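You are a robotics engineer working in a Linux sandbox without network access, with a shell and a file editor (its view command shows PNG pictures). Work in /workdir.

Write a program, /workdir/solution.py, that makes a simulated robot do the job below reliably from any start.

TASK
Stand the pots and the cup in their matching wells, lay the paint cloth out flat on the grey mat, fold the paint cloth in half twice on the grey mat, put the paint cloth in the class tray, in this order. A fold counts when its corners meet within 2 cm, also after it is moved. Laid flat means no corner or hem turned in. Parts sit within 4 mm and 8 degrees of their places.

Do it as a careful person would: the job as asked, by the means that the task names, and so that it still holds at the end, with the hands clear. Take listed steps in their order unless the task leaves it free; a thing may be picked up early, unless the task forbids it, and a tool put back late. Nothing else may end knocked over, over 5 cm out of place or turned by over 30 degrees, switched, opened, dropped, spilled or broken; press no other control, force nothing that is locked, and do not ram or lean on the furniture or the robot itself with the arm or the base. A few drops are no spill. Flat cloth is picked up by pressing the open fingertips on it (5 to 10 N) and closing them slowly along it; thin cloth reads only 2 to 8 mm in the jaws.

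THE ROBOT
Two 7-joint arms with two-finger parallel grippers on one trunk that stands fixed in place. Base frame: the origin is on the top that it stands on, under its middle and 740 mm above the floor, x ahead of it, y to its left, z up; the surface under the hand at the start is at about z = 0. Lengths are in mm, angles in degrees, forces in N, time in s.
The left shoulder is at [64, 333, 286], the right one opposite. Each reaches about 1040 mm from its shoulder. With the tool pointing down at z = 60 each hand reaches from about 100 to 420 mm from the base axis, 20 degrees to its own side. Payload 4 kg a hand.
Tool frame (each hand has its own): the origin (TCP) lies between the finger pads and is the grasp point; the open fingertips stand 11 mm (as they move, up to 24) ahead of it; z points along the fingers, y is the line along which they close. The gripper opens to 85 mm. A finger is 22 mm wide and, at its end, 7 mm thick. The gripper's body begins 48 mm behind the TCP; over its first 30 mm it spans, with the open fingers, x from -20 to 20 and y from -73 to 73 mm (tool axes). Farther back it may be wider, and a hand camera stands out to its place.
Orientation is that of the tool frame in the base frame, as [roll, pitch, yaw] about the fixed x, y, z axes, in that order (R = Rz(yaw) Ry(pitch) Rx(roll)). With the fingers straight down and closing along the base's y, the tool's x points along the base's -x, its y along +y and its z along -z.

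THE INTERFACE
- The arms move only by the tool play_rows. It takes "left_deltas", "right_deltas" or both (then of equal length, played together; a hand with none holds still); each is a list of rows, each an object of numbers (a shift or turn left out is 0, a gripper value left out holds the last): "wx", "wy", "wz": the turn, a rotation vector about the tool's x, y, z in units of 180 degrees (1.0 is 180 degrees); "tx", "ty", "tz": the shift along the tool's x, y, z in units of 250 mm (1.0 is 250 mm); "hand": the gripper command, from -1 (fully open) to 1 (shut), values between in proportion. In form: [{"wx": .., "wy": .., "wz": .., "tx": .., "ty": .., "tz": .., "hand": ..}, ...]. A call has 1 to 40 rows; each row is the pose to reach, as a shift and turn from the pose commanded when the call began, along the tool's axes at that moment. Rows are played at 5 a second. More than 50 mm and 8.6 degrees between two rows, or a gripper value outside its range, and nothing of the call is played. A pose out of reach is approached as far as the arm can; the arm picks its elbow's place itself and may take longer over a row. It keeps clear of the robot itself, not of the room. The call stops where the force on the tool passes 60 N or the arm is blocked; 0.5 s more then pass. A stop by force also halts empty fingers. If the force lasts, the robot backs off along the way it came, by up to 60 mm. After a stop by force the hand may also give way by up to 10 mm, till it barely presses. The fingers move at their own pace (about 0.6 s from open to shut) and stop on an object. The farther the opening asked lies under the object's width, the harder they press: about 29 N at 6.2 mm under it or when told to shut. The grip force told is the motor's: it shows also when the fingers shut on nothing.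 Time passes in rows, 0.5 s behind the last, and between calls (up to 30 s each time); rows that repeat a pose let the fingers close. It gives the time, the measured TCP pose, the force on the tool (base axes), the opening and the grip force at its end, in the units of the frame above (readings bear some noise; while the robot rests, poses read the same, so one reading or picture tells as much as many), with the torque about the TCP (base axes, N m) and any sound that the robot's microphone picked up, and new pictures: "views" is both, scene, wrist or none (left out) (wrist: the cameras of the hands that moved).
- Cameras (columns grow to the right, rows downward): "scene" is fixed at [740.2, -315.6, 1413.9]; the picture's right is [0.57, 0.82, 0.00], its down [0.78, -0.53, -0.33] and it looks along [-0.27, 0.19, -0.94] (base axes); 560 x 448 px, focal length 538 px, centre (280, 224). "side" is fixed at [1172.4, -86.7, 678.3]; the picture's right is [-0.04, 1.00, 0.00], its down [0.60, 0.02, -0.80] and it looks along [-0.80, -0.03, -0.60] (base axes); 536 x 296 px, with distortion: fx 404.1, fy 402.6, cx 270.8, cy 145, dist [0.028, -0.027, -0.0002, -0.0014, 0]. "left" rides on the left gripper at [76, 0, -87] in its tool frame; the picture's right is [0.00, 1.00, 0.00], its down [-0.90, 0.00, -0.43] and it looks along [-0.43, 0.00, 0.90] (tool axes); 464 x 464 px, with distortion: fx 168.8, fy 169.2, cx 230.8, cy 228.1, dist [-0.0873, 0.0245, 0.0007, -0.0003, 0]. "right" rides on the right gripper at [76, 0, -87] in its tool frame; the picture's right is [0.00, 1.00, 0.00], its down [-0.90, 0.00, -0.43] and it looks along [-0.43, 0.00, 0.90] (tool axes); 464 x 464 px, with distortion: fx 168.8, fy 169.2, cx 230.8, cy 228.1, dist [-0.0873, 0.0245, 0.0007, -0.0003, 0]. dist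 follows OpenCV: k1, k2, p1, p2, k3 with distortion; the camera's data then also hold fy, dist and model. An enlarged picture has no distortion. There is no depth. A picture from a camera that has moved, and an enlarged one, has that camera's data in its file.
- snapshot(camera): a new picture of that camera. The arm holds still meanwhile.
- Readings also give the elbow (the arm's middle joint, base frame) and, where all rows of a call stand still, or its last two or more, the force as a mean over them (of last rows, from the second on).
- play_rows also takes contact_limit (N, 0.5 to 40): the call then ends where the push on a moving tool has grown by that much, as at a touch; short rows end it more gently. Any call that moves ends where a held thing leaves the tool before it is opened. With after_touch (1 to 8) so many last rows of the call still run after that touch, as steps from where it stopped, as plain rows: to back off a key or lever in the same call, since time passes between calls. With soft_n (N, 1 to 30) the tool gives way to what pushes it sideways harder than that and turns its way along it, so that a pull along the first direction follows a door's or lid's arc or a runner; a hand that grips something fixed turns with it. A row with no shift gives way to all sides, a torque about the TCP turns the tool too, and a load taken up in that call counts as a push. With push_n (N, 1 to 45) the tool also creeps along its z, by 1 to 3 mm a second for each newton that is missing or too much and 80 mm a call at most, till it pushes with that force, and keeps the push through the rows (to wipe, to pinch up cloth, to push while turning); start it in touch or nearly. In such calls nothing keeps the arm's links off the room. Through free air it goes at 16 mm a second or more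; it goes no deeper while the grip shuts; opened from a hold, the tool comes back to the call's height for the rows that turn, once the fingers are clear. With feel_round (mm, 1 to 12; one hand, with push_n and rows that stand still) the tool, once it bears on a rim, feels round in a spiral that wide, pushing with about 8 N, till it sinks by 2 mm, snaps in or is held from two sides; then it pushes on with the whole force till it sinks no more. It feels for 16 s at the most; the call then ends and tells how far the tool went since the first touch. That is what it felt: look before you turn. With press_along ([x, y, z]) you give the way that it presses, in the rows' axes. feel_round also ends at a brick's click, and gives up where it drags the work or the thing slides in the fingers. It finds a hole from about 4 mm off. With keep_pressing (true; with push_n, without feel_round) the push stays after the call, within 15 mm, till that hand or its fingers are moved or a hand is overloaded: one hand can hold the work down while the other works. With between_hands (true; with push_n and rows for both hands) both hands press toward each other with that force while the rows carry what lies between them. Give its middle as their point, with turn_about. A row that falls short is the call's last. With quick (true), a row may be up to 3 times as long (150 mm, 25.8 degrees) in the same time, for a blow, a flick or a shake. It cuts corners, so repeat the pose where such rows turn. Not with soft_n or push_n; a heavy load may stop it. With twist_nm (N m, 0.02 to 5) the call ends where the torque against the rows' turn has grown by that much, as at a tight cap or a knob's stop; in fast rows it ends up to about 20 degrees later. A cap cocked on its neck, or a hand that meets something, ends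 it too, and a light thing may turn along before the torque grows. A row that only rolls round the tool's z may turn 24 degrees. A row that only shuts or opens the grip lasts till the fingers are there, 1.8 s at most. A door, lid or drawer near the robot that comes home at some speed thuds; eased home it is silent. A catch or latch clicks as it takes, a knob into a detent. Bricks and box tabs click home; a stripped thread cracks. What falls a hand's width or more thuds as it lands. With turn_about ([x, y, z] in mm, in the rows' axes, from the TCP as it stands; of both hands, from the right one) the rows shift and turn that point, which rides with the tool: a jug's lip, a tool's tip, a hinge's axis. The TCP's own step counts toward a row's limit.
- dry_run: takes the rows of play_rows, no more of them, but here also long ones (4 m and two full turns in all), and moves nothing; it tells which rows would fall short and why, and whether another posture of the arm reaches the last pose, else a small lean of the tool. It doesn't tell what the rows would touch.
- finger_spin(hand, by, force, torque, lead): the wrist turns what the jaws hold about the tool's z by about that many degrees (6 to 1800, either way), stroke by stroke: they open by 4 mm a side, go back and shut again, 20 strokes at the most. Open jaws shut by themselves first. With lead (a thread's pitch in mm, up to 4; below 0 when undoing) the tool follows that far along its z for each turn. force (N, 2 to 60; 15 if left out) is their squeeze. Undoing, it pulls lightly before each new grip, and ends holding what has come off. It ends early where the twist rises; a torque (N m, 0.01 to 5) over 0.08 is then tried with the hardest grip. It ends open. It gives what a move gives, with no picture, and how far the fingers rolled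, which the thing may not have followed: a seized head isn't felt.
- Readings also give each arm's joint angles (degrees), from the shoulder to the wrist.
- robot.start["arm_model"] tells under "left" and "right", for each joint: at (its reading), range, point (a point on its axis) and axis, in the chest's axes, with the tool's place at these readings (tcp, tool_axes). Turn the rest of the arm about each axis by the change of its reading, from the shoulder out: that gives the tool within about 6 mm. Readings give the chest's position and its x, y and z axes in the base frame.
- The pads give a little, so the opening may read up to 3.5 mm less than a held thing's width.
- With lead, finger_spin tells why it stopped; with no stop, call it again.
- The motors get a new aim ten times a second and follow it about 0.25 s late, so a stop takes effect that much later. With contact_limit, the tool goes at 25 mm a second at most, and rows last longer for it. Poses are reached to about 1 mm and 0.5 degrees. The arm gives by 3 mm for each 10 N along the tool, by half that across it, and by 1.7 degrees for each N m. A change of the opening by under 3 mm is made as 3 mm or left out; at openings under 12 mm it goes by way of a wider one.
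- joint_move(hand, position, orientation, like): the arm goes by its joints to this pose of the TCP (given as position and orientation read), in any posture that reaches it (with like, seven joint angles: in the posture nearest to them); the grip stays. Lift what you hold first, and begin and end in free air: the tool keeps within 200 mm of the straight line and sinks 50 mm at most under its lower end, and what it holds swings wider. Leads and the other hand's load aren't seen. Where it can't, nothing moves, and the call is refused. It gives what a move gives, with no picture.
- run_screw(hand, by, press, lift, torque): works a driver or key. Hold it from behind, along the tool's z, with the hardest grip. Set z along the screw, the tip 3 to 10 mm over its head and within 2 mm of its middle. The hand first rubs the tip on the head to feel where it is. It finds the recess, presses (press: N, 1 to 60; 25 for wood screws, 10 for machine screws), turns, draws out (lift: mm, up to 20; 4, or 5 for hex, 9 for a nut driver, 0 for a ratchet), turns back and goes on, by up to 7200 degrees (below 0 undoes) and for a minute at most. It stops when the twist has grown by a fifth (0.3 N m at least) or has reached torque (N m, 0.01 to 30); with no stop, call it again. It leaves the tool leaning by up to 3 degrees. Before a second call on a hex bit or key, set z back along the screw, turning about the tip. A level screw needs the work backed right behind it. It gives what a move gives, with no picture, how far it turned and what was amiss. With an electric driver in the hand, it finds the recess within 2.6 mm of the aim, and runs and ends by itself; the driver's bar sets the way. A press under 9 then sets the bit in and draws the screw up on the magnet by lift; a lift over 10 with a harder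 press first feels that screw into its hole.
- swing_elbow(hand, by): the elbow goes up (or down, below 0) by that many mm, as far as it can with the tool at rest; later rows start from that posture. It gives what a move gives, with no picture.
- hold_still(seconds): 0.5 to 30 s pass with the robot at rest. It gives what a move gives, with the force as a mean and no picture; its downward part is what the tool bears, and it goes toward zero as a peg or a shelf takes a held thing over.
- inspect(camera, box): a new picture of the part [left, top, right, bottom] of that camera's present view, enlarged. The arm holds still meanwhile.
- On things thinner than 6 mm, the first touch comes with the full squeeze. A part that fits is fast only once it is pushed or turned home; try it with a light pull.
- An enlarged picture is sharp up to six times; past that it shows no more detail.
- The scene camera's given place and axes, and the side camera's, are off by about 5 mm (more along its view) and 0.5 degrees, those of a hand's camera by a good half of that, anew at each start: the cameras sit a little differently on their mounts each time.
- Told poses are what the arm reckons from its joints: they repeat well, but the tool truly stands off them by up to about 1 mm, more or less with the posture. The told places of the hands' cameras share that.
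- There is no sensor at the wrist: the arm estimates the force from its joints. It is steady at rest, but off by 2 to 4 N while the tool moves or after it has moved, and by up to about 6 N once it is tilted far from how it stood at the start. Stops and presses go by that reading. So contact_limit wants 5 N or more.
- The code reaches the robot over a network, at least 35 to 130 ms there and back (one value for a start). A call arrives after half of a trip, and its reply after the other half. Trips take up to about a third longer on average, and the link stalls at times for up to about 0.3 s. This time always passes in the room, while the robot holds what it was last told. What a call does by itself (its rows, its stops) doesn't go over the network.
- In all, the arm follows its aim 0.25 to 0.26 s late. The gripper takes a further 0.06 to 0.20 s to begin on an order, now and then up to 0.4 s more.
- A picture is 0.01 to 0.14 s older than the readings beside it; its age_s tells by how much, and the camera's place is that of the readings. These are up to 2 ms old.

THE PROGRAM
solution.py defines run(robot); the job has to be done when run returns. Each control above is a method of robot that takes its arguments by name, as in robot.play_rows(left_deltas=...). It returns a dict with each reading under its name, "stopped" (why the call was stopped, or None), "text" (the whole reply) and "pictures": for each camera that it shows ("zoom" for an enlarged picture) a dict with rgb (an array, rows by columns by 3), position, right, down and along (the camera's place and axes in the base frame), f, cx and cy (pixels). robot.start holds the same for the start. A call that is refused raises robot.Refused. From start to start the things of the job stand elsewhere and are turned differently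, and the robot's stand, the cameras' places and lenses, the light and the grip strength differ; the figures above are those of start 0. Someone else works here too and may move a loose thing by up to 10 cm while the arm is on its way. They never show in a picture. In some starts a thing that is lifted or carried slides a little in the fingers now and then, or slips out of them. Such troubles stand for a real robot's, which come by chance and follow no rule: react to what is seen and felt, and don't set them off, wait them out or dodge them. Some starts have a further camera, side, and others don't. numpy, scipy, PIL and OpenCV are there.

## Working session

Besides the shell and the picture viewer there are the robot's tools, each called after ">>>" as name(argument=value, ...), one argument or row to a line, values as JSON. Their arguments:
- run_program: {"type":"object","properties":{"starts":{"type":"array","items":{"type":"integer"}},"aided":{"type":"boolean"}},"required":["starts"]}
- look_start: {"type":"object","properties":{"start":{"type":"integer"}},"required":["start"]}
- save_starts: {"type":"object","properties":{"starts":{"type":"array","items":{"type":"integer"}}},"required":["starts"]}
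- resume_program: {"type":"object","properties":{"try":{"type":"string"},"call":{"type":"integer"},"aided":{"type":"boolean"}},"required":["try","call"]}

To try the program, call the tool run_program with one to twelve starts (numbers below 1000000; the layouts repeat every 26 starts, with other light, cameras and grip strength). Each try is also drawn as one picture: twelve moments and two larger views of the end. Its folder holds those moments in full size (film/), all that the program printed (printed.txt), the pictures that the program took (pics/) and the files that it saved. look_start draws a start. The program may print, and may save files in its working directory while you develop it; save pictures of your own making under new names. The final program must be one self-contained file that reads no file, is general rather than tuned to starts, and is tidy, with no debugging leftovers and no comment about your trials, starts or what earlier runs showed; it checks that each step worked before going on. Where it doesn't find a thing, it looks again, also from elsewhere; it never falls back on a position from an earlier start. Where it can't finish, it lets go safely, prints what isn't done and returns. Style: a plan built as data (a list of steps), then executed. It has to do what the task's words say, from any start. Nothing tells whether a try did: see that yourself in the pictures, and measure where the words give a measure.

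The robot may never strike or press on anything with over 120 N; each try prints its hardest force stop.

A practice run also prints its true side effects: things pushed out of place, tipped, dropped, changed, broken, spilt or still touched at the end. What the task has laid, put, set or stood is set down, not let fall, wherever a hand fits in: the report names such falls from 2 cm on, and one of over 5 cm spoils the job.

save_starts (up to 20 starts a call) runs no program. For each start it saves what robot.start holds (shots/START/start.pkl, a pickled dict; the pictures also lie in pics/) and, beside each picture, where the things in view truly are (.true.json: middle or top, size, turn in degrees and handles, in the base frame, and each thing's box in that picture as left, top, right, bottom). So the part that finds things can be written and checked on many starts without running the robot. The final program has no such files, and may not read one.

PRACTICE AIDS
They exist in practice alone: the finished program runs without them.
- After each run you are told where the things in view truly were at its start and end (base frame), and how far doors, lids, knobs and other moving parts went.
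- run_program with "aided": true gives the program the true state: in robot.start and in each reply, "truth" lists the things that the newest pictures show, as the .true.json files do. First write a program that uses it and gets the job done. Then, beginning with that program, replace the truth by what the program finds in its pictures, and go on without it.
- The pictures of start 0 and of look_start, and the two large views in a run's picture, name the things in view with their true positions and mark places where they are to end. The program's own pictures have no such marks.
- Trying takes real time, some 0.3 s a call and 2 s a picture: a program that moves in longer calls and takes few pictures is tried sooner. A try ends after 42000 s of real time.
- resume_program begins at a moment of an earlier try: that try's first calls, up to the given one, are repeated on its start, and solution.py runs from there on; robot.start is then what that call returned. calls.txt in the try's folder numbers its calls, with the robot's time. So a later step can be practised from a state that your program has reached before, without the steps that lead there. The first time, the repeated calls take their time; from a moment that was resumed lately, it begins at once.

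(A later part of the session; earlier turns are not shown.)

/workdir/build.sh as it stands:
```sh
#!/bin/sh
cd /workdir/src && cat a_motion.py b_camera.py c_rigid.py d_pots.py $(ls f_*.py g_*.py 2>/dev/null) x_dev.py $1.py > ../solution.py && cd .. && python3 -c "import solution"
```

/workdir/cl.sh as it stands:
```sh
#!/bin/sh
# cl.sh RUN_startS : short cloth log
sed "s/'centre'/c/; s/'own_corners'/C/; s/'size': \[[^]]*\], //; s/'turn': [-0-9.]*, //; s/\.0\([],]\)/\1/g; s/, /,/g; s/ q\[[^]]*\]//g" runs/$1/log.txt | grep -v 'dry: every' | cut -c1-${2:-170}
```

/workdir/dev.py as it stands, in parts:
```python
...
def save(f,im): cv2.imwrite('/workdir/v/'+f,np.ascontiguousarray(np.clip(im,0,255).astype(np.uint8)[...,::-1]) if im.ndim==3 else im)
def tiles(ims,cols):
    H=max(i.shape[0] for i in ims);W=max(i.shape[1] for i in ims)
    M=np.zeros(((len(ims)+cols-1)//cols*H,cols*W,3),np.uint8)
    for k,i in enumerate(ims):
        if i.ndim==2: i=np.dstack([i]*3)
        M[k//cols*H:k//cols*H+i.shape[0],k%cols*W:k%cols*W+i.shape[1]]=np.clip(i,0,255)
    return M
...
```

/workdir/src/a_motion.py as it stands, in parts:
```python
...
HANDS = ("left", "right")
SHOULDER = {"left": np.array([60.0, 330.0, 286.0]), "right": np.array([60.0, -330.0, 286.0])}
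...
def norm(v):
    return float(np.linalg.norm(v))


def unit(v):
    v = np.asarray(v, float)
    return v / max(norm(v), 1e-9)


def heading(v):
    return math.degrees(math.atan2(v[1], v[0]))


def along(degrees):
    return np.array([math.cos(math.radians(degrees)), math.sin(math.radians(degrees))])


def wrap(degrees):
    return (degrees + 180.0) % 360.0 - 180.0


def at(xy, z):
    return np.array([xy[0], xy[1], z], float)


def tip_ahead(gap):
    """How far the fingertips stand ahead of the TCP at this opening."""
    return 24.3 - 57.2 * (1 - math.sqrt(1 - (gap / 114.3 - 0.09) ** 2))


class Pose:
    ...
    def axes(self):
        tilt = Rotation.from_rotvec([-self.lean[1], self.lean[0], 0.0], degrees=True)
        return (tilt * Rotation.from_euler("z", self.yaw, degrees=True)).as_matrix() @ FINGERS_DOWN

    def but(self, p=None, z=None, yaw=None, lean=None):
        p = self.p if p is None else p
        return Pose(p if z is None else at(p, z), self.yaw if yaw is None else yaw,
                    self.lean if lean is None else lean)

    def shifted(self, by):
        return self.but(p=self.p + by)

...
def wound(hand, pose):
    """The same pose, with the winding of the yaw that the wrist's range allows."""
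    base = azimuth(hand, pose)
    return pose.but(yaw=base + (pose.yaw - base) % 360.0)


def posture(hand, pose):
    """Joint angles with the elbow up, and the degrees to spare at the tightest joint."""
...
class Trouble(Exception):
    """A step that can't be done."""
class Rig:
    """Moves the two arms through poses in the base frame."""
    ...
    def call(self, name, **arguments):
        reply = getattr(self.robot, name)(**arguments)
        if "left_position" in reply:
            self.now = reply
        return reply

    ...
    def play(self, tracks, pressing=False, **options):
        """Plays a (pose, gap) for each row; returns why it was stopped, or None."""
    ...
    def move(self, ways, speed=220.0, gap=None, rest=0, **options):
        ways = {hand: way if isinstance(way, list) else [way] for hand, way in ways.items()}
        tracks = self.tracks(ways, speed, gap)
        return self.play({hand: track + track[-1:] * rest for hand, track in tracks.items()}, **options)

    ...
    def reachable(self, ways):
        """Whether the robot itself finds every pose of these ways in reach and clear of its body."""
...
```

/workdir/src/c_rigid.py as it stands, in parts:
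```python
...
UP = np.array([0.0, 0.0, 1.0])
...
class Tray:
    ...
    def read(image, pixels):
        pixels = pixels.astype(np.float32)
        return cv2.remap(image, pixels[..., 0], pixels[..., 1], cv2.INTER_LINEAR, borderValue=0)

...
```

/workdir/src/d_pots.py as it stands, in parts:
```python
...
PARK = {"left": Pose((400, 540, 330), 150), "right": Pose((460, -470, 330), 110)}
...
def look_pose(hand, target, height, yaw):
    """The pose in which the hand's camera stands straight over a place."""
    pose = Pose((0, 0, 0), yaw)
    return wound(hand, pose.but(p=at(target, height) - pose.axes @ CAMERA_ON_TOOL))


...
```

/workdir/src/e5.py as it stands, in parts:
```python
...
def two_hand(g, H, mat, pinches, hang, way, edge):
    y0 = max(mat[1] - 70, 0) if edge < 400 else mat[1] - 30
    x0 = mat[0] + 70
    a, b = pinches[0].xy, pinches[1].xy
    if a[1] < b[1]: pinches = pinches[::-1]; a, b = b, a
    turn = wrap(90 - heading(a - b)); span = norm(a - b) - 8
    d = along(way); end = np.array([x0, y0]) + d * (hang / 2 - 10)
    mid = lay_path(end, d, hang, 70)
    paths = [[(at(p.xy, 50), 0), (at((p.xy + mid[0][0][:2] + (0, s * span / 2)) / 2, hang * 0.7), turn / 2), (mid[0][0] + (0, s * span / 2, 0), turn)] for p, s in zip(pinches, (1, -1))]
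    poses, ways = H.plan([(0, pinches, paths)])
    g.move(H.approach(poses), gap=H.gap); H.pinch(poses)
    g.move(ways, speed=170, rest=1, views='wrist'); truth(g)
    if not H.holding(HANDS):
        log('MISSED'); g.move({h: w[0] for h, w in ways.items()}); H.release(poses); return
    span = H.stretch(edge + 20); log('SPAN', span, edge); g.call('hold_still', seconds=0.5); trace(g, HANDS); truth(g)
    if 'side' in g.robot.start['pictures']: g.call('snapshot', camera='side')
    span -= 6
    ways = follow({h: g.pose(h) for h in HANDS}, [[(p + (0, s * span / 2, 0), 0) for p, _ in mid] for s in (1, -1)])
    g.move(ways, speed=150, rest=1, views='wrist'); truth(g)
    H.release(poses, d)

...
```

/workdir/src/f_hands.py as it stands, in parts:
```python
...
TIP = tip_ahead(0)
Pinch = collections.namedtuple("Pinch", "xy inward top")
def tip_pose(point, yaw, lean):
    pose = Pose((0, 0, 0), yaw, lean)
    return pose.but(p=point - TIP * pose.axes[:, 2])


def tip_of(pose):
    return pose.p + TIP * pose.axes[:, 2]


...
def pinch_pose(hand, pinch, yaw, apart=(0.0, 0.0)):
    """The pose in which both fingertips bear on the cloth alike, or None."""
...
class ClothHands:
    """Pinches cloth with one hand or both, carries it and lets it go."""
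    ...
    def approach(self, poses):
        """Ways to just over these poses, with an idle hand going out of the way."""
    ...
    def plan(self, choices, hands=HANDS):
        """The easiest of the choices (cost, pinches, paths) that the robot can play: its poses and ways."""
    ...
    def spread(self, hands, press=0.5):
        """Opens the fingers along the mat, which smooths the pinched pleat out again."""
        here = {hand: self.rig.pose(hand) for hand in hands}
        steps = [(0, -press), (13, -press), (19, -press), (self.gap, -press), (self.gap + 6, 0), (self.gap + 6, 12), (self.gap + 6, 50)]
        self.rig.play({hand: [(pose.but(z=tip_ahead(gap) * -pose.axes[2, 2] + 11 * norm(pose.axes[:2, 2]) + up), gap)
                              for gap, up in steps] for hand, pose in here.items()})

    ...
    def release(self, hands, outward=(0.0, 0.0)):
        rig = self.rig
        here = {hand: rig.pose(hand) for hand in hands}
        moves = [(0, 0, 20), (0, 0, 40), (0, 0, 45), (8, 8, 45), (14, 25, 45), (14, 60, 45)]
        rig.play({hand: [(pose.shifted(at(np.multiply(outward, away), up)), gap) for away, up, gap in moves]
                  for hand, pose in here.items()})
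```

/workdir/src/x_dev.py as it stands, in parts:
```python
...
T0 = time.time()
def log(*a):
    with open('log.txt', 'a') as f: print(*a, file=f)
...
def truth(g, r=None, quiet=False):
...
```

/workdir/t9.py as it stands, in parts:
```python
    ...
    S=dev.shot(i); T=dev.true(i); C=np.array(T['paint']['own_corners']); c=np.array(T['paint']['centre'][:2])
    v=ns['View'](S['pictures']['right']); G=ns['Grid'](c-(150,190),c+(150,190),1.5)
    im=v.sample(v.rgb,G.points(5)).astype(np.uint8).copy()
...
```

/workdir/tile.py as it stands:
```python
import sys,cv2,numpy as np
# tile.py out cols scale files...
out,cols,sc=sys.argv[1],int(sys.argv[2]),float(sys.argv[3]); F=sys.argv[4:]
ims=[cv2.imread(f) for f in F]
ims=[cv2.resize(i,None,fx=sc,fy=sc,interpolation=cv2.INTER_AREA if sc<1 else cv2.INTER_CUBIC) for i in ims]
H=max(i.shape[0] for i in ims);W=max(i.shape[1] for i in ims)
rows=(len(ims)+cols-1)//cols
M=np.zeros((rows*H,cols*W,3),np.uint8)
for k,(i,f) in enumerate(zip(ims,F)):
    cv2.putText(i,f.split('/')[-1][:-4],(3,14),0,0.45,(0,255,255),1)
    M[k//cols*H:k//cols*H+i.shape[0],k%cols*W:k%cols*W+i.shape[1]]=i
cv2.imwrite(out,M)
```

```bash
cd /workdir && cat > src/e7.py <<'EOF'
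import os, re
def look(g, xy, tag, zoom=True):
    yaw = heading(np.asarray(xy[:2]) - SHOULDER['right'][:2]) + 180
    pose = look_pose('right', xy, 450, yaw)
    here = {h: g.pose(h) for h in HANDS}
    ways = {}
    for h, goal in (('left', PARK['left'].but(yaw=180)), ('right', pose)):
        up = here[h].but(z=max(here[h].p[2], 130)); ways[h] = [up, goal]
    g.move(ways, gap=85, rest=1, views='wrist')
    log('LOOK', tag)
    C, m = truth(g)
    if zoom: g.call('inspect', camera='right', box=[112, 20, 352, 260])
    if time.time() - T0 > 2400: raise Trouble('time')
    return C[:, :2], m

def lay_path(end, d, hang, drag, turn=0):
    s = hang + drag
    return [(at(end - d * s * a, z), turn) for a, z in ((1, hang + 15), (0.85, hang * 0.8), (0.5, hang * 0.4), (0.25, hang * 0.15), (0.1, 14), (0, 5))]

def level(pose, gap, press):
    return pose.shifted((TIP - tip_ahead(gap)) * pose.axes[:, 2] - press * UP)

def pinch(g, poses, gap, press, step=4.0):
    g.move({h: level(p, gap, -10) for h, p in poses.items()}, speed=120, gap=gap)
    g.play({h: [(level(p, gap, q), gap) for q in (-5, -1, press, press, press)] for h, p in poses.items()}, pressing=True)
    gaps = [*np.linspace(gap, 13, 1 + round((gap - 13) / step))[1:], 0]
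    g.play({h: [(level(p, q, press), q) for q in gaps] + [(level(p, 0, 0.5), 0)] for h, p in poses.items()}, pressing=True)
    log('PINCH', gap, press, step, {h: g.gap(h) for h in poses})

def test(g, H, xys, inward, gap, press, top, step=4.0):
    poses = {}
    for h, xy in zip(HANDS, xys):
        c = [pinch_pose(h, Pinch(xy, inward, top), inward + s) for s in (-90, 90)]
        poses[h] = min((p for p in c if p), key=lambda p: abs(p.yaw - g.pose(h).yaw) + 5 * norm(p.lean))
    if max(norm(poses[h].p - g.pose(h).p) for h in HANDS) > 120: g.move(H.approach(poses), gap=gap)
    else: g.move({h: p.shifted(40 * UP) for h, p in poses.items()}, gap=gap)
    pinch(g, poses, gap, press, step)
    g.move({h: p.shifted(12 * UP) for h, p in poses.items()}, speed=60, views='wrist')
    g.move({h: p.shifted(1 * UP) for h, p in poses.items()}, speed=60)
    H.gap = gap; H.spread(HANDS, 0.5 - top); truth(g)

def act(g, H, choices, gap, press, hands=HANDS, lift=2):
    poses, ways = H.plan(choices, hands)
    g.move(H.approach(poses), gap=gap); pinch(g, poses, gap, press)
    g.move({h: w[:1] for h, w in ways.items()}, speed=80, views='wrist'); truth(g)
    g.move({h: w[1:lift + 1] for h, w in ways.items()}, speed=150, views='wrist'); truth(g)
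    if 'side' in g.robot.start['pictures'] or True:
        try: g.call('snapshot', camera='side')
        except Exception: g.call('snapshot', camera='scene')
    g.move({h: w[lift + 1:] for h, w in ways.items()}, speed=150, views='wrist'); truth(g)
    return poses, ways

def midfold(g, H, a, b, across, half, centre, insets, top, gap, press):
    e = unit(b - a); P = [Pinch(a + e * insets[0], heading(across), top), Pinch(b - e * insets[1], heading(across), top)]
    mid = (a + b) / 2; choices = []
    for d in (across, -across):
        end = centre + d * (half / 2 - 10)
        choices.append((0, P, [[(at(p.xy, 30), 0), (at(p.xy, half * 0.7), 0)] + [(q + at(p.xy - mid, 0), 0) for q, _ in lay_path(end, d, half - 8, 50)] for p in P]))
    poses, ways = act(g, H, choices, gap, press)
    w = ways['left']; d = unit((tip_of(w[-1]) - tip_of(w[-2]))[:2]); H.release(poses, d)
    return d

def edgefold(g, H, C, tilt, gap, press):
    # holds the short edge C0-C3 (at +y) and lays it on C1-C2
    d = unit(C[1] + C[2] - C[0] - C[3]); poses = {}; ways = {}
    for h, a, b, o in (('right', C[0], C[1], C[3]), ('left', C[3], C[2], C[0])):
        e = unit(o - a); p = a + e * (gap / 2 + 4) + d * 8; q = b + e * (gap / 2 + 4 - 8) - d * 8
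        best = None
        for yaw in (heading(d), heading(d) + 180):
            def pose(xy, z, t):
                # the lowest edge of the fingertip is at xy
                return wound(h, tip_pose(at(xy - d * 11 * np.sign(t) * math.cos(math.radians(t)) * min(abs(t) / 20, 1), z + 11 * abs(math.sin(math.radians(t)))), yaw, t * d))
            L = norm(q - p)
            W = [pose(p, 0, -tilt)] + [pose(p + (q - p) * s, z, t * tilt) for s, z, t in ((0.02, 25, -1), (0.15, 0.25 * L, -0.7), (0.35, 0.36 * L, -0.3), (0.55, 0.37 * L, 0.2), (0.8, 0.24 * L, 0.7), (0.95, 30, 1), (1, 6, 1))]
            spare = min(posture(h, w)[1] for w in W); log('  spare', h, round(yaw), round(spare))
            if best is None or spare > best[0]: best = (spare, W)
        poses[h], ways[h] = best[1][0], best[1][1:]
    ap = H.approach(poses)
    g.reachable({h: ap[h] + [poses[h]] + ways[h] for h in HANDS})
    g.move(ap, gap=gap); pinch(g, poses, gap, press)
    g.move({h: w[:2] for h, w in ways.items()}, speed=120, views='wrist'); truth(g)
    g.move({h: w[2:] for h, w in ways.items()}, speed=120, views='wrist'); truth(g)
    H.release(HANDS, d)
    return -d

def run(robot):
    g = Rig(robot); H = ClothHands(g); log(os.getcwd(), time.time())
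    V = int(re.search(r'(\d+)_start', os.getcwd())[1]) % 2
    try:
        C, m = truth(g); C = C[:, :2]
        if V == 1:
            for k, (gap, press) in enumerate(((24, 1.5), (24, 3), (30, 1.5), (40, 1.5))):
                test(g, H, [np.array([380 + 30 * k, 290.]), np.array([380 + 30 * k, 20.])], 0, gap, press, 0)
            C, m = look(g, (420, 150), 'flat')
            u = unit(C[0] + C[3] - C[1] - C[2]); m = C.mean(0)
            d = midfold(g, H, (C[0] + C[1]) / 2, (C[2] + C[3]) / 2, u, 195, np.array([420, 120.]), (15, 15), 0, 32, 2.5)
        else:
            d = edgefold(g, H, C, 40, 32, 2.5)
        C, m = look(g, (420, 100), 'fold1')
        a, b = (C[0] + C[1]) / 2 + d * 25, (C[2] + C[3]) / 2 + d * 25; e = unit(b - a)
        for gap, press, step in ((32, 2, 4), (32, 4.5, 4), (50, 2, 4), (50, 4.5, 8)):
            test(g, H, [b - e * 40, a + e * 40], heading(e), gap, press, 1, step)
        look(g, (420, 100), 'end')
    except Exception as e:
        import traceback; log(traceback.format_exc())
EOF
./build.sh e7
```

```text
(no output)
```

>>> resume_program(
  try="009_start10",
  call=33,
  aided=true,
)

```text
start 10: the program ran to its end; ended at 218 s after 72 calls; force stops 0; side effects: none; picture: runs/011_start10/film.png
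truly, at the start (base frame, mm): white class paint pot middle [305.0, -75.0, 22.0], turned -164.0 degrees; yellow class paint pot middle [88.0, -228.0, 22.0], turned 54.0 degrees; red class paint pot middle [368.0, -106.0, 22.0], turned -90.0 degrees; blue class paint pot middle [160.0, -71.0, 22.0], turned -90.0 degrees; black class paint pot middle [67.0, -90.0, 22.0], turned 82.0 degrees; green rinsing cup middle [496.0, -70.0, 30.0], turned -102.0 degrees; paint cloth middle [210.0, -327.0, 22.0], its own corners [[234.0, -326.0, 1.0], [135.0, -421.0, 1.0], [302.0, -382.0, 1.0], [250.0, -173.0, 2.0]], 30% lying open; grey mat top [360.0, 220.0, 0.0], turned -90.0 degrees; class tray top [472.0, -262.0, 6.0], turned -90.0 degrees; class tray middle [445.0, -262.0, 10.0], turned -90.0 degrees
truly, at the end (base frame, mm): white class paint pot middle [305.0, -75.0, 22.0], turned -164.0 degrees; yellow class paint pot middle [88.0, -228.0, 22.0], turned 54.0 degrees; red class paint pot middle [368.0, -106.0, 22.0], turned -90.0 degrees; blue class paint pot middle [160.0, -71.0, 22.0], turned -90.0 degrees; black class paint pot middle [67.0, -90.0, 22.0], turned 82.0 degrees; green rinsing cup middle [496.0, -70.0, 30.0], turned -102.0 degrees; paint cloth middle [424.0, 112.0, 5.0], its own corners [[305.0, 47.0, 2.0], [304.0, 12.0, 9.0], [545.0, 7.0, 7.0], [505.0, 23.0, 1.0]], 49% lying open; grey mat top [360.0, 220.0, 0.0], turned -90.0 degrees; class tray top [472.0, -262.0, 6.0], turned -90.0 degrees; folded teal t-shirt middle [481.0, 605.0, 31.0], turned -89.0 degrees; folded teal t-shirt middle [480.0, 597.0, 10.0], turned -91.0 degrees; teal t-shirt middle [224.0, 613.0, 31.0], its own corners (two of the hem, then the upper outer ends) [[147.0, 606.0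, 1.0], [219.0, 616.0, 1.0], [275.0, 512.0, 1.0], [170.0, 688.0, 1.0]], the middle of its top edge [309.0, 589.0, 5.0], 20% lying open
```

>>> resume_program(
  try="009_start10",
  call=33,
  aided=true,
)

```text
start 10: the program ran to its end; ended at 81 s after 4 calls; force stops 0; side effects: none; picture: runs/012_start10/film.png
truly, at the start (base frame, mm): white class paint pot middle [305.0, -75.0, 22.0], turned -164.0 degrees; yellow class paint pot middle [88.0, -228.0, 22.0], turned 54.0 degrees; red class paint pot middle [368.0, -106.0, 22.0], turned -90.0 degrees; blue class paint pot middle [160.0, -71.0, 22.0], turned -90.0 degrees; black class paint pot middle [67.0, -90.0, 22.0], turned 82.0 degrees; green rinsing cup middle [496.0, -70.0, 30.0], turned -102.0 degrees; paint cloth middle [210.0, -327.0, 22.0], its own corners [[234.0, -326.0, 1.0], [135.0, -421.0, 1.0], [302.0, -382.0, 1.0], [250.0, -173.0, 2.0]], 30% lying open; grey mat top [360.0, 220.0, 0.0], turned -90.0 degrees; class tray top [472.0, -262.0, 6.0], turned -90.0 degrees; class tray middle [445.0, -262.0, 10.0], turned -90.0 degrees
truly, at the end (base frame, mm): white class paint pot middle [305.0, -75.0, 22.0], turned -164.0 degrees; yellow class paint pot middle [88.0, -228.0, 22.0], turned 54.0 degrees; red class paint pot middle [368.0, -106.0, 22.0], turned -90.0 degrees; blue class paint pot middle [160.0, -71.0, 22.0], turned -90.0 degrees; black class paint pot middle [67.0, -90.0, 22.0], turned 82.0 degrees; green rinsing cup middle [496.0, -70.0, 30.0], turned -102.0 degrees; paint cloth middle [414.0, 149.0, 2.0], its own corners [[293.0, 336.0, 19.0], [292.0, -42.0, 15.0], [562.0, -37.0, 7.0], [533.0, 353.0, 1.0]], 96% lying open; grey mat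 top [360.0, 220.0, 0.0], turned -90.0 degrees; class tray top [472.0, -262.0, 6.0], turned -90.0 degrees; folded teal t-shirt middle [481.0, 605.0, 31.0], turned -89.0 degrees; folded teal t-shirt middle [480.0, 597.0, 10.0], turned -91.0 degrees; teal t-shirt middle [224.0, 613.0, 31.0], its own corners (two of the hem, then the upper outer ends) [[147.0, 606.0, 1.0], [219.0, 616.0, 1.0], [275.0, 512.0, 1.0], [170.0, 688.0, 1.0]], the middle of its top edge [309.0, 589.0, 5.0], 20% lying open
```

```bash
cd /workdir; ./cl.sh 011_start10 200 | grep -v '^     \. ' | head -80; ./cl.sh 012_start10 200 | head -30; grep -B3 PINCH runs/011_start10/log.txt | grep -v TRUE | sed 's/ q\[[^]]*\]//g' | cut -c1-130
```

```text
/workdir/runs/011_start10 1798485217.0892496
  TRUE cloth {c: [414,149,2],'top_z': 20,C: [[293,336,19],[292,-42,15],[562,-37,7],[533,353,1]],'lies_open': 0.96}
PINCH 24 1.5 4.0 {'left': 0,'right': 0.0}
       ! stopped in row 2 (right hand): the held thing left the tool; the commanded pose is now the measured one
  TRUE cloth {c: [414,148,2],'top_z': 12,C: [[270,334,4],[291,-38,12],[557,-40,7],[538,349,1]],'lies_open': 0.97}
PINCH 24 3 4.0 {'left': 0,'right': 0.0}
       ! stopped in row 2 (left hand): the held thing left the tool; the commanded pose is now the measured one
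  TRUE cloth {c: [418,149,2],'top_z': 12,C: [[273,336,2],[296,-37,12],[563,-38,7],[539,350,1]],'lies_open': 0.97}
PINCH 30 1.5 4.0 {'left': 1.5,'right': 1.5}
  TRUE cloth {c: [420,147,3],'top_z': 18,C: [[286,338,1],[302,-39,12],[547,-43,7],[539,345,1]],'lies_open': 0.92}
PINCH 40 1.5 4.0 {'left': 2,'right': 2.0}
  TRUE cloth {c: [425,146,3],'top_z': 19,C: [[294,340,1],[305,-38,12],[552,-47,7],[550,339,1]],'lies_open': 0.93}
LOOK flat
  TRUE cloth {c: [425,146,3],'top_z': 19,C: [[294,340,1],[305,-38,12],[552,-47,7],[550,339,1]],'lies_open': 0.93}
  plan 52 {'right': (361,[-6,-0]),'left': (181,[6,0])}
PINCH 32 2.5 4.0 {'right': 7.7,'left': 2.4}
  TRUE cloth {c: [424,141,6],'top_z': 40,C: [[277,311,1],[303,-33,13],[572,-25,8],[551,324,1]],'lies_open': 0.89}
  TRUE cloth {c: [421,-25,110],'top_z': 212,C: [[276,3,39],[309,-37,15],[571,-30,23],[544,-30,19]],'lies_open': 0.1}
  TRUE cloth {c: [412,122,3],'top_z': 22,C: [[256,62,4],[290,25,15],[560,26,6],[533,25,1]],'lies_open': 0.51}
LOOK fold1
  TRUE cloth {c: [412,120,3],'top_z': 22,C: [[259,57,7],[293,22,15],[560,26,5],[533,25,1]],'lies_open': 0.52}
PINCH 32 2 4 {'left': 2,'right': 0.0}
       ! stopped in row 2 (right hand): the held thing left the tool; the commanded pose is now the measured one
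  TRUE cloth {c: [416,117,3],'top_z': 21,C: [[262,57,6],[294,18,12],[557,14,5],[537,23,1]],'lies_open': 0.53}
PINCH 32 4.5 4 {'left': 2,'right': 0.0}
       ! stopped in row 2 (right hand): the held thing left the tool; the commanded pose is now the measured one
  TRUE cloth {c: [419,115,3],'top_z': 21,C: [[266,56,6],[298,15,12],[560,10,1],[540,22,1]],'lies_open': 0.52}
PINCH 50 2 4 {'left': 4.1,'right': 4.1}
  TRUE cloth {c: [421,114,3],'top_z': 20,C: [[272,53,6],[302,16,15],[559,10,5],[534,20,1]],'lies_open': 0.52}
PINCH 50 4.5 8 {'left': 7.7,'right': 6.5}
  TRUE cloth {c: [424,112,5],'top_z': 24,C: [[305,47,2],[304,12,9],[545,7,7],[505,23,1]],'lies_open': 0.49}
LOOK end
  TRUE cloth {c: [424,112,5],'top_z': 24,C: [[305,47,2],[304,12,9],[545,7,7],[505,23,1]],'lies_open': 0.49}
/workdir/runs/012_start10 1798486339.5220113
  TRUE cloth {c: [414,149,2],'top_z': 20,C: [[293,336,19],[292,-42,15],[562,-37,7],[533,353,1]],'lies_open': 0.96}
  spare right -88 -82
  spare right 92 -82
  spare left -88 -53
  spare left 92 -53
   dry: left hand would fall short: row 12,13 (row 12: joint 6 at its end (1 is at the shoulder); short by 5.0 mm and 1.0 degrees; no clear posture reaches t
     . t=80.0 R20 l:[379.9,513.5,277.3] F[1,2,1] g31.6 r:[352.9,183.6,279.6] F[0,1,-2] g32.0 
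       ! right hand out of reach,approached as far as the arm can: row 5 (row 5: joint 6 at its end (1 is at the shoulder); short by 16.0 mm and 3.0 degrees)
     . t=80.7 R24 r:[351.6,187.5,271.5] F[0,1,-1] g32.0 l:[389.4,502,259.6] F[-1,3,1] g31.6 
       ! right hand out of reach,approached as far as the arm can: row 1 (row 1: joint 6 at its end (1 is at the shoulder); short by 10.0 mm and 1.0 degrees)
Traceback (most recent call last):
  File "solution.py",line 1316,in run
    d = edgefold(g,H,C,40,32,2.5)
  File "solution.py",line 1298,in edgefold
    g.move(ap,gap=gap); pinch(g,poses,gap,press)
                         ~~~~~^^^^^^^^^^^^^^^^^^^^^^
  File "solution.py",line 1243,in pinch
    g.play({h: [(level(p,gap,q),gap) for q in (-5,-1,press,press,press)] for h,p in poses.items()},pressing=True)
    ~~~~~~^^^^^^^^^^^^^^^^^^^^^^^^^^^^^^^^^^^^^^^^^^^^^^^^^^^^^^^^^^^^^^^^^^^^^^^^^^^^^^^^^^^^^^^^^^^^^^^^^^^^^^^^^^^^^^^^
  File "solution.py",line 184,in play
    reply = self.call("play_rows",**{h + "_deltas": self.rows(h,t) for h,t in parts.items()},**options)
  File "solution.py",line 146,in call
    reply = getattr(self.robot,name)(**arguments)
Refused: row 1 steps farther than a row can; nothing moved
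     . t=83.1 R23 l:[380.9,289.7,33.9] F[0,2,2] g23.6 r:[379.7,20.1,33.5] F[-1,1,-2] g24.0 
     . t=84.7 R30 l:[380.5,290.3,25.4] F[0,3,7] g23.6 r:[380.4,19.9,25.1] F[-1,1,2] g24.0 
     . t=87.4 R53 l:[380.6,290.3,25.3] F[-1,2,5] g0.0 r:[380.3,20.8,25.2] F[-2,2,2] g0.0 
PINCH 24 1.5 4.0 {'left': 0.0, 'right': 0.0}
--
     . t=93.4 R94 l:[409.9,290.0,34.2] F[-1,2,3] g23.6 r:[409.5,19.8,34.5] F[0,1,-2] g24.5 
     . t=94.9 R105 l:[410.8,289.9,25.2] F[-3,1,12] g24.0 r:[410.8,21.0,25.0] F[-1,-1,6] g24.5 
     . t=97.1 R127 l:[410.5,289.8,25.1] F[-2,1,7] g0.0 r:[409.7,21.2,24.9] F[-1,1,2] g0.0 
PINCH 24 3 4.0 {'left': 0.0, 'right': 0.0}
--
     . t=103.5 R174 l:[439.1,289.3,33.6] F[0,3,3] g30.4 r:[440.6,20.4,34.1] F[-2,0,0] g29.9 
     . t=105.0 R187 l:[441.1,290.1,24.8] F[-2,2,8] g30.4 r:[440.3,20.3,24.8] F[-1,-2,5] g30.4 
     . t=107.5 R213 l:[441.7,289.8,25.4] F[-2,1,6] g1.5 r:[440.8,21.0,25.4] F[1,1,3] g1.5 
PINCH 30 1.5 4.0 {'left': 1.5, 'right': 1.5}
--
     . t=114.3 R272 l:[470.2,290.3,32.8] F[-1,2,0] g40.0 r:[470.6,19.6,32.6] F[-1,2,-3] g40.5 
     . t=115.8 R285 l:[470.1,289.9,23.6] F[-1,3,9] g40.5 r:[470.2,21.3,23.9] F[-1,2,3] g40.5 
     . t=119.7 R318 l:[470.2,289.1,25.5] F[0,1,4] g2.0 r:[470.5,21.7,25.3] F[-1,3,0] g2.0 
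PINCH 40 1.5 4.0 {'left': 2.0, 'right': 2.0}
--
     . t=133.8 R379 r:[312.7,150.6,33.7] F[-1,1,-3] g31.6 l:[537.8,147.0,33.7] F[0,1,2] g31.6 
     . t=135.3 R387 r:[311.7,151.1,25.8] F[-1,0,2] g32.0 l:[539.3,146.3,25.4] F[-4,1,10] g32.0 
     . t=138.5 R413 r:[312.7,152.0,26.7] F[0,0,2] g7.7 l:[539.5,146.5,26.2] F[2,2,5] g2.4 
PINCH 32 2.5 4.0 {'right': 7.7, 'left': 2.4}
--
     . t=160.3 R545 l:[506.5,52.4,34.7] F[0,2,0] g32.5 r:[315.9,62.7,33.8] F[1,1,0] g32.0 
     . t=161.8 R557 l:[506.8,52.1,25.4] F[-3,2,9] g32.8 r:[315.4,62.9,25.8] F[1,-1,5] g32.0 
     . t=165.4 R592 l:[507.4,51.9,26.8] F[0,3,4] g2.0 r:[315.5,62.8,26.3] F[0,1,2] g0.0 
PINCH 32 2 4 {'left': 2.0, 'right': 0.0}
--
     . t=171.9 R644 l:[506.5,52.7,34.1] F[-1,2,1] g32.5 r:[315.9,62.5,33.8] F[-1,0,-3] g32.0 
     . t=173.5 R655 l:[507.3,51.8,25.2] F[-3,4,12] g32.8 r:[315.8,62.9,25.6] F[-1,0,7] g32.0 
     . t=177.0 R688 l:[507.4,51.6,26.6] F[-1,1,5] g2.0 r:[315.6,62.9,26.3] F[0,1,0] g0.0 
PINCH 32 4.5 4 {'left': 2.0, 'right': 0.0}
--
     . t=183.8 R739 l:[506.3,52.6,31.9] F[0,1,1] g50.3 r:[315.3,62.9,31.1] F[-1,0,-2] g49.6 
     . t=185.4 R752 l:[506.6,51.9,23.1] F[-2,3,8] g50.8 r:[315.9,62.3,23.2] F[-2,-1,3] g50.0 
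     . t=193.9 R859 l:[503.4,51.1,26.5] F[-4,2,6] g4.1 r:[320.6,62.7,26.6] F[6,1,1] g4.1 
PINCH 50 2 4 {'left': 4.1, 'right': 4.1}
--
     . t=200.1 R904 l:[506.4,53.0,31.4] F[0,2,2] g50.0 r:[315.3,62.3,31.1] F[0,2,-2] g50.0 
     . t=201.7 R914 l:[506.5,51.1,23.0] F[-1,2,12] g50.3 r:[316.1,62.8,22.4] F[1,0,7] g50.8 
     . t=209.3 R993 l:[499.7,49.3,27.9] F[-11,1,10] g7.7 r:[325.2,62.5,27.2] F[12,-1,-3] g6.5 
PINCH 50 4.5 8 {'left': 7.7, 'right': 6.5}
```

```bash
cd /workdir && ls runs/011_start10/pics | grep png | tr '\n' ' '; python3 tile.py v/a.png 4 0.8 $(ls runs/011_start10/pics/*zoom.png) $(ls runs/011_start10/pics/*side.png runs/011_start10/pics/*scene.png 2>/dev/null)
```

```text
046_left.png 046_right.png 053_left.png 053_right.png 061_left.png 061_right.png 070_left.png 070_right.png 079_left.png 079_right.png 083_left.png 083_right.png 084_zoom.png 091_left.png 091_right.png 092_left.png 092_right.png 094_side.png 095_left.png 095_right.png 097_left.png 097_right.png 099_zoom.png 105_left.png 105_right.png 113_left.png 113_right.png 122_left.png 122_right.png 130_left.png 130_right.png 133_left.png 133_right.png 134_zoom.png 
```

View /workdir/v/a.png

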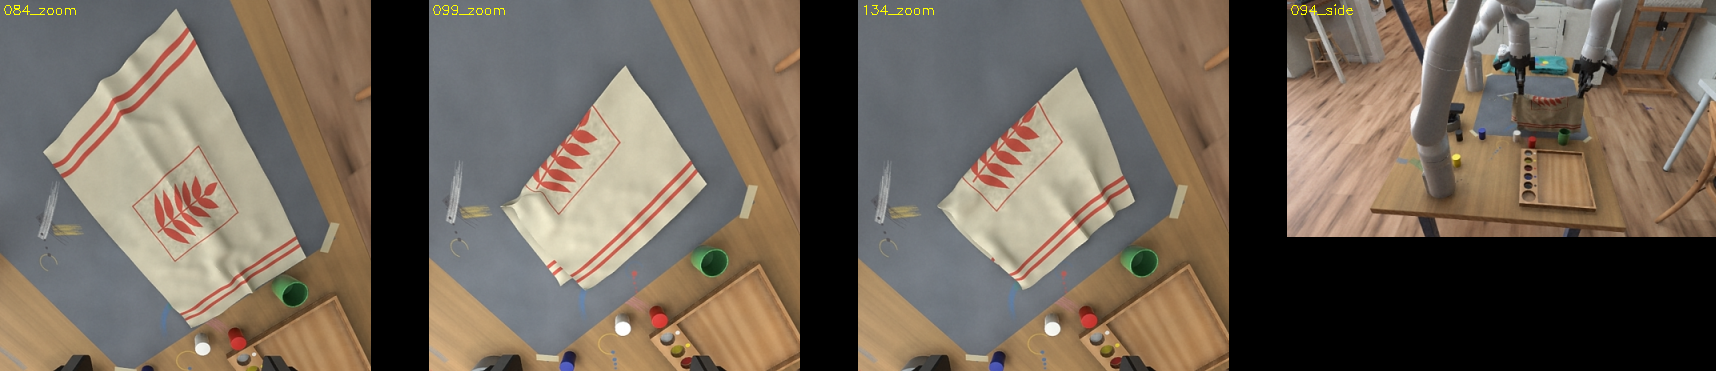

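```bash
cd /workdir && python3 - <<'EOF'
import dev,cv2,numpy as np
ims=[]
for n in ['061_left','070_left','091_right','091_left','092_right','092_left','095_right','095_left','122_left','122_right','130_left','130_right']:
    im=cv2.imread(f'runs/011_start10/pics/{n}.png')[...,::-1]
    c=cv2.resize(im[150:330,112:352],None,fx=2,fy=2,interpolation=cv2.INTER_CUBIC).copy(); cv2.putText(c,n,(3,14),0,0.5,(255,255,0),1); ims.append(c)
dev.save('a.png',dev.tiles(ims,4))
EOF
```

```text
(no output)
```

View /workdir/v/a.png

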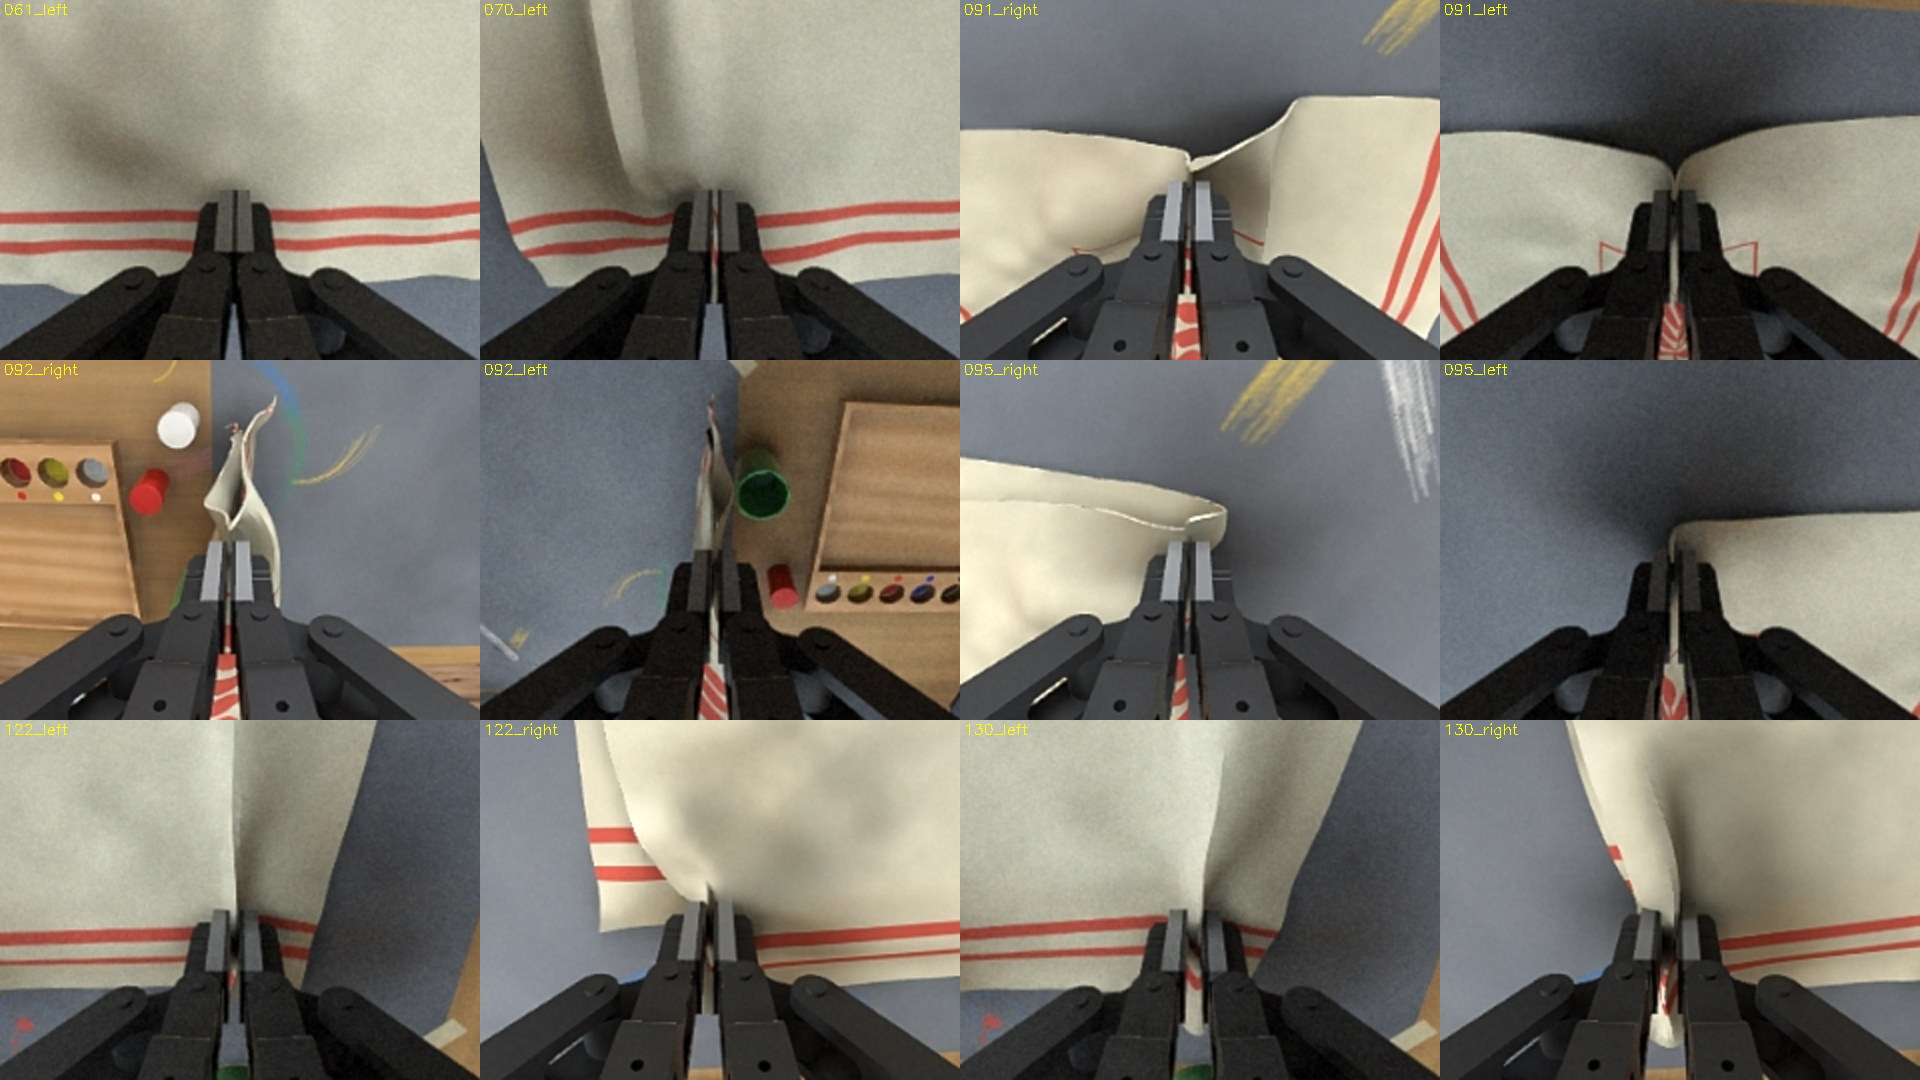

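```bash
cd /workdir
python3 - <<'EOF'
s=open('/workdir/src/e7.py').read()
head=s[:s.index('def test(')]
body='''
def act(g, H, choices, gap, press, hands=HANDS, lift=2):
    poses, ways = H.plan(choices, hands)
    g.move(H.approach(poses), gap=gap); pinch(g, poses, gap, press, 6)
    g.move({h: w[:1] for h, w in ways.items()}, speed=80, views='wrist'); truth(g)
    g.move({h: w[1:lift + 1] for h, w in ways.items()}, speed=150); 
    g.move({h: w[lift + 1:] for h, w in ways.items()}, speed=150, views='wrist'); truth(g)
    return poses, ways

def spread(g, gap, press):
    here = {h: g.pose(h) for h in HANDS}
    out = unit(at(here['left'].p - here['right'].p, 0))
    steps = [(0, -4, -2), (0, -6, press), (13, 0, press), (22, 6, press), (31, 12, press), (40, 18, press), (gap + 4, 26, press), (gap + 4, 32, press), (gap + 4, 32, -6), (gap + 4, 32, -40)]
    g.play({h: [(level(here[h].but(z=TIP), q, p).shifted(out * s * o), q) for q, o, p in steps] for h, s in zip(HANDS, (1, -1))}, views='wrist'); truth(g)

def midfold(g, H, a, b, across, half, centre, insets, top, gap, press):
    e = unit(b - a); P = [Pinch(a + e * insets[0], heading(across), top), Pinch(b - e * insets[1], heading(across), top)]
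    mid = (a + b) / 2; choices = []
    for d in (across, -across):
        end = centre + d * (half / 2 - 15)
        choices.append((0, P, [[(at(p.xy, 30), 0), (at(p.xy, half * 0.7), 0)] + [(q + at(p.xy - mid, 0), 0) for q, _ in lay_path(end, d, half - 20, 50)] for p in P]))
    poses, ways = act(g, H, choices, gap, press)
    w = ways['left']; d = unit((tip_of(w[-1]) - tip_of(w[-2]))[:2]); H.release(poses, d)
    return d, [tip_of(w[-1])[:2] for w in ways.values()]

def run(robot):
    g = Rig(robot); H = ClothHands(g); log(os.getcwd(), time.time())
    try:
        C, m = truth(g); C = C[:, :2]; gap = 44
        e = unit(C[3] - C[2]); n = np.array([-e[1], e[0]]); n *= np.sign(n @ (m[:2] - C[2]))
        P = [Pinch(C[2] + e * (gap / 2 + 10) + n * 11, heading(e), 0), Pinch(C[3] - e * (gap / 2 + 10) + n * 11, heading(e), 0)]
        turn = wrap(90 - heading(e)); span = norm(P[0].xy - P[1].xy) - gap
        lay = lay_path(np.array([540, 175.]), along(0), 260, 70)
        act(g, H, [(0, P, [[(at(p.xy, 30), 0), (at(p.xy - (130, 0), 200), turn / 2)] + [(q + (0, s * (span + gap * 0.6) / 2, 0), turn) for q, _ in lay] for p, s in zip(P, (-1, 1))])], gap, 2)
        spread(g, gap, 1.2)
        C, m = look(g, (420, 170), 'flat')
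        u = unit(C[0] + C[3] - C[1] - C[2]); m = C.mean(0)
        d, ends = midfold(g, H, (C[0] + C[1]) / 2, (C[2] + C[3]) / 2, u, 195, np.array([420, 140.]), (13, 13), 0, 44, 2)
        C, m = look(g, (420, 140), 'fold1')
        v = unit(C[2] + C[3] - C[0] - C[1]); a = C.mean(0); b = np.mean(ends, 0) + d * 18
        d2, ends = midfold(g, H, a, b, v, 135, np.array([420, 140.]), (14, 18), 1, 48, 2)
        C, m = look(g, (420, 140), 'fold2')
        a = np.mean(ends, 0) + d2 * (18 - 10)
        tray = np.array([445, -262.]); end = tray + (27 + 67 - 8, 0); choices = []
        for turn in (wrap(-heading(d2)), wrap(-heading(d2)) - 360, wrap(-heading(d2)) + 360):
            choices.append((abs(turn) * 0.1, [Pinch(a, heading(-d2), 1)], [[(at(a, 30), 0), (at(a - 60 * d2, 150), 0), (at((a + end) / 2 + (-30, 0), 190), turn / 2), (at(end - (110, 0), 190), turn)] + [(q + (0, 0, 8), turn) for q, _ in lay_path(end, along(0), 115, 25)]]))
        act(g, H, choices, 50, 2, ['right'], 4); H.release(['right'])
        look(g, tray, 'tray')
    except Exception as e:
        import traceback; log(traceback.format_exc())
'''
open('/workdir/src/e8.py','w').write(head+body)
EOF
./build.sh e8
```

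```text
(no output)
```

>>> resume_program(
  try="009_start10",
  call=33,
  aided=true,
)

```text
start 10: the program ran to its end; ended at 199 s after 44 calls; force stops 0; side effects: none; picture: runs/013_start10/film.png
truly, at the start (base frame, mm): white class paint pot middle [305.0, -75.0, 22.0], turned -164.0 degrees; yellow class paint pot middle [88.0, -228.0, 22.0], turned 54.0 degrees; red class paint pot middle [368.0, -106.0, 22.0], turned -90.0 degrees; blue class paint pot middle [160.0, -71.0, 22.0], turned -90.0 degrees; black class paint pot middle [67.0, -90.0, 22.0], turned 82.0 degrees; green rinsing cup middle [496.0, -70.0, 30.0], turned -102.0 degrees; paint cloth middle [210.0, -327.0, 22.0], its own corners [[234.0, -326.0, 1.0], [135.0, -421.0, 1.0], [302.0, -382.0, 1.0], [250.0, -173.0, 2.0]], 30% lying open; grey mat top [360.0, 220.0, 0.0], turned -90.0 degrees; class tray top [472.0, -262.0, 6.0], turned -90.0 degrees; class tray middle [445.0, -262.0, 10.0], turned -90.0 degrees
truly, at the end (base frame, mm): white class paint pot middle [305.0, -75.0, 22.0], turned -164.0 degrees; yellow class paint pot middle [88.0, -228.0, 22.0], turned 54.0 degrees; red class paint pot middle [368.0, -106.0, 22.0], turned -90.0 degrees; blue class paint pot middle [160.0, -71.0, 22.0], turned -90.0 degrees; black class paint pot middle [67.0, -90.0, 22.0], turned 82.0 degrees; green rinsing cup middle [496.0, -70.0, 30.0], turned -102.0 degrees; paint cloth middle [463.0, -256.0, 20.0], its own corners [[477.0, -146.0, 18.0], [448.0, -226.0, 12.0], [431.0, -217.0, 18.0], [534.0, -210.0, 17.0]], 20% lying open; grey mat top [360.0, 220.0, 0.0], turned -90.0 degrees; class tray top [474.0, -262.0, 6.0], turned -90.0 degrees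; folded teal t-shirt middle [481.0, 605.0, 31.0], turned -89.0 degrees; folded teal t-shirt middle [480.0, 597.0, 10.0], turned -91.0 degrees; teal t-shirt middle [224.0, 613.0, 31.0], its own corners (two of the hem, then the upper outer ends) [[147.0, 606.0, 1.0], [219.0, 616.0, 1.0], [275.0, 512.0, 1.0], [170.0, 688.0, 1.0]], the middle of its top edge [309.0, 589.0, 5.0], 20% lying open; class tray middle [447.0, -262.0, 10.0], turned -90.0 degrees
```

```bash
cd /workdir; ./cl.sh 013_start10 170 | grep -v '^     \. ' | head -80; python3 tile.py v/a.png 4 1 $(ls runs/013_start10/pics/*zoom.png)
```

```text
/workdir/runs/013_start10 1798486636.2583292
  TRUE cloth {c: [414,149,2],'top_z': 20,C: [[293,336,19],[292,-42,15],[562,-37,7],[533,353,1]],'lies_open': 0.96}
  plan 3 {'right': (184,[-0,-0]),'left': (184,[-0,-0])}
PINCH 44 2 6 {'right': 5.3,'left': 3.6}
  TRUE cloth {c: [419,150,8],'top_z': 44,C: [[276,337,2],[300,-43,14],[560,-5,14],[531,328,19]],'lies_open': 0.91}
  TRUE cloth {c: [417,174,2],'top_z': 18,C: [[289,375,6],[284,-10,18],[550,2,1],[547,343,1]],'lies_open': 0.93}
  TRUE cloth {c: [418,171,2],'top_z': 14,C: [[288,372,6],[282,-9,14],[551,-32,1],[558,362,1]],'lies_open': 0.99}
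LOOK flat
  TRUE cloth {c: [418,171,2],'top_z': 14,C: [[288,372,6],[282,-9,14],[551,-32,1],[558,362,1]],'lies_open': 0.99}
  plan 36 {'right': (359,[0,-0]),'left': (179,[-0,0])}
PINCH 44 2 6 {'right': 2.7,'left': 2.7}
  TRUE cloth {c: [418,174,7],'top_z': 47,C: [[290,357,3],[280,18,17],[549,-7,2],[563,340,1]],'lies_open': 0.88}
  TRUE cloth {c: [412,139,3],'top_z': 19,C: [[271,118,1],[276,57,12],[548,37,1],[538,70,1]],'lies_open': 0.49}
LOOK fold1
  TRUE cloth {c: [412,139,3],'top_z': 16,C: [[271,118,1],[276,56,12],[548,37,1],[538,70,1]],'lies_open': 0.51}
  plan 87 {'right': (83,[-2,-18]),'left': (263,[2,18])}
PINCH 48 2 6 {'right': 2.7,'left': 3.6}
  TRUE cloth {c: [415,142,10],'top_z': 49,C: [[290,120,1],[298,59,12],[525,41,1],[533,78,1]],'lies_open': 0.44}
  TRUE cloth {c: [427,135,11],'top_z': 36,C: [[447,135,1],[478,45,1],[479,31,8],[483,88,1]],'lies_open': 0.25}
LOOK fold2
  TRUE cloth {c: [431,134,11],'top_z': 32,C: [[447,135,1],[479,45,1],[482,31,3],[484,89,1]],'lies_open': 0.27}
  plan 19 {'right': (263,[-0,-0])}
PINCH 50 2 6 {'right': 2.0}
  TRUE cloth {c: [419,137,13],'top_z': 45,C: [[442,138,1],[466,46,1],[470,33,5],[474,94,1]],'lies_open': 0.25}
  TRUE cloth {c: [476,-258,20],'top_z': 49,C: [[482,-146,18],[459,-228,12],[437,-220,19],[543,-212,17]],'lies_open': 0.19}
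LOOK tray
  TRUE cloth {c: [463,-256,20],'top_z': 52,C: [[477,-146,18],[448,-226,12],[431,-217,18],[534,-210,17]],'lies_open': 0.2}
```

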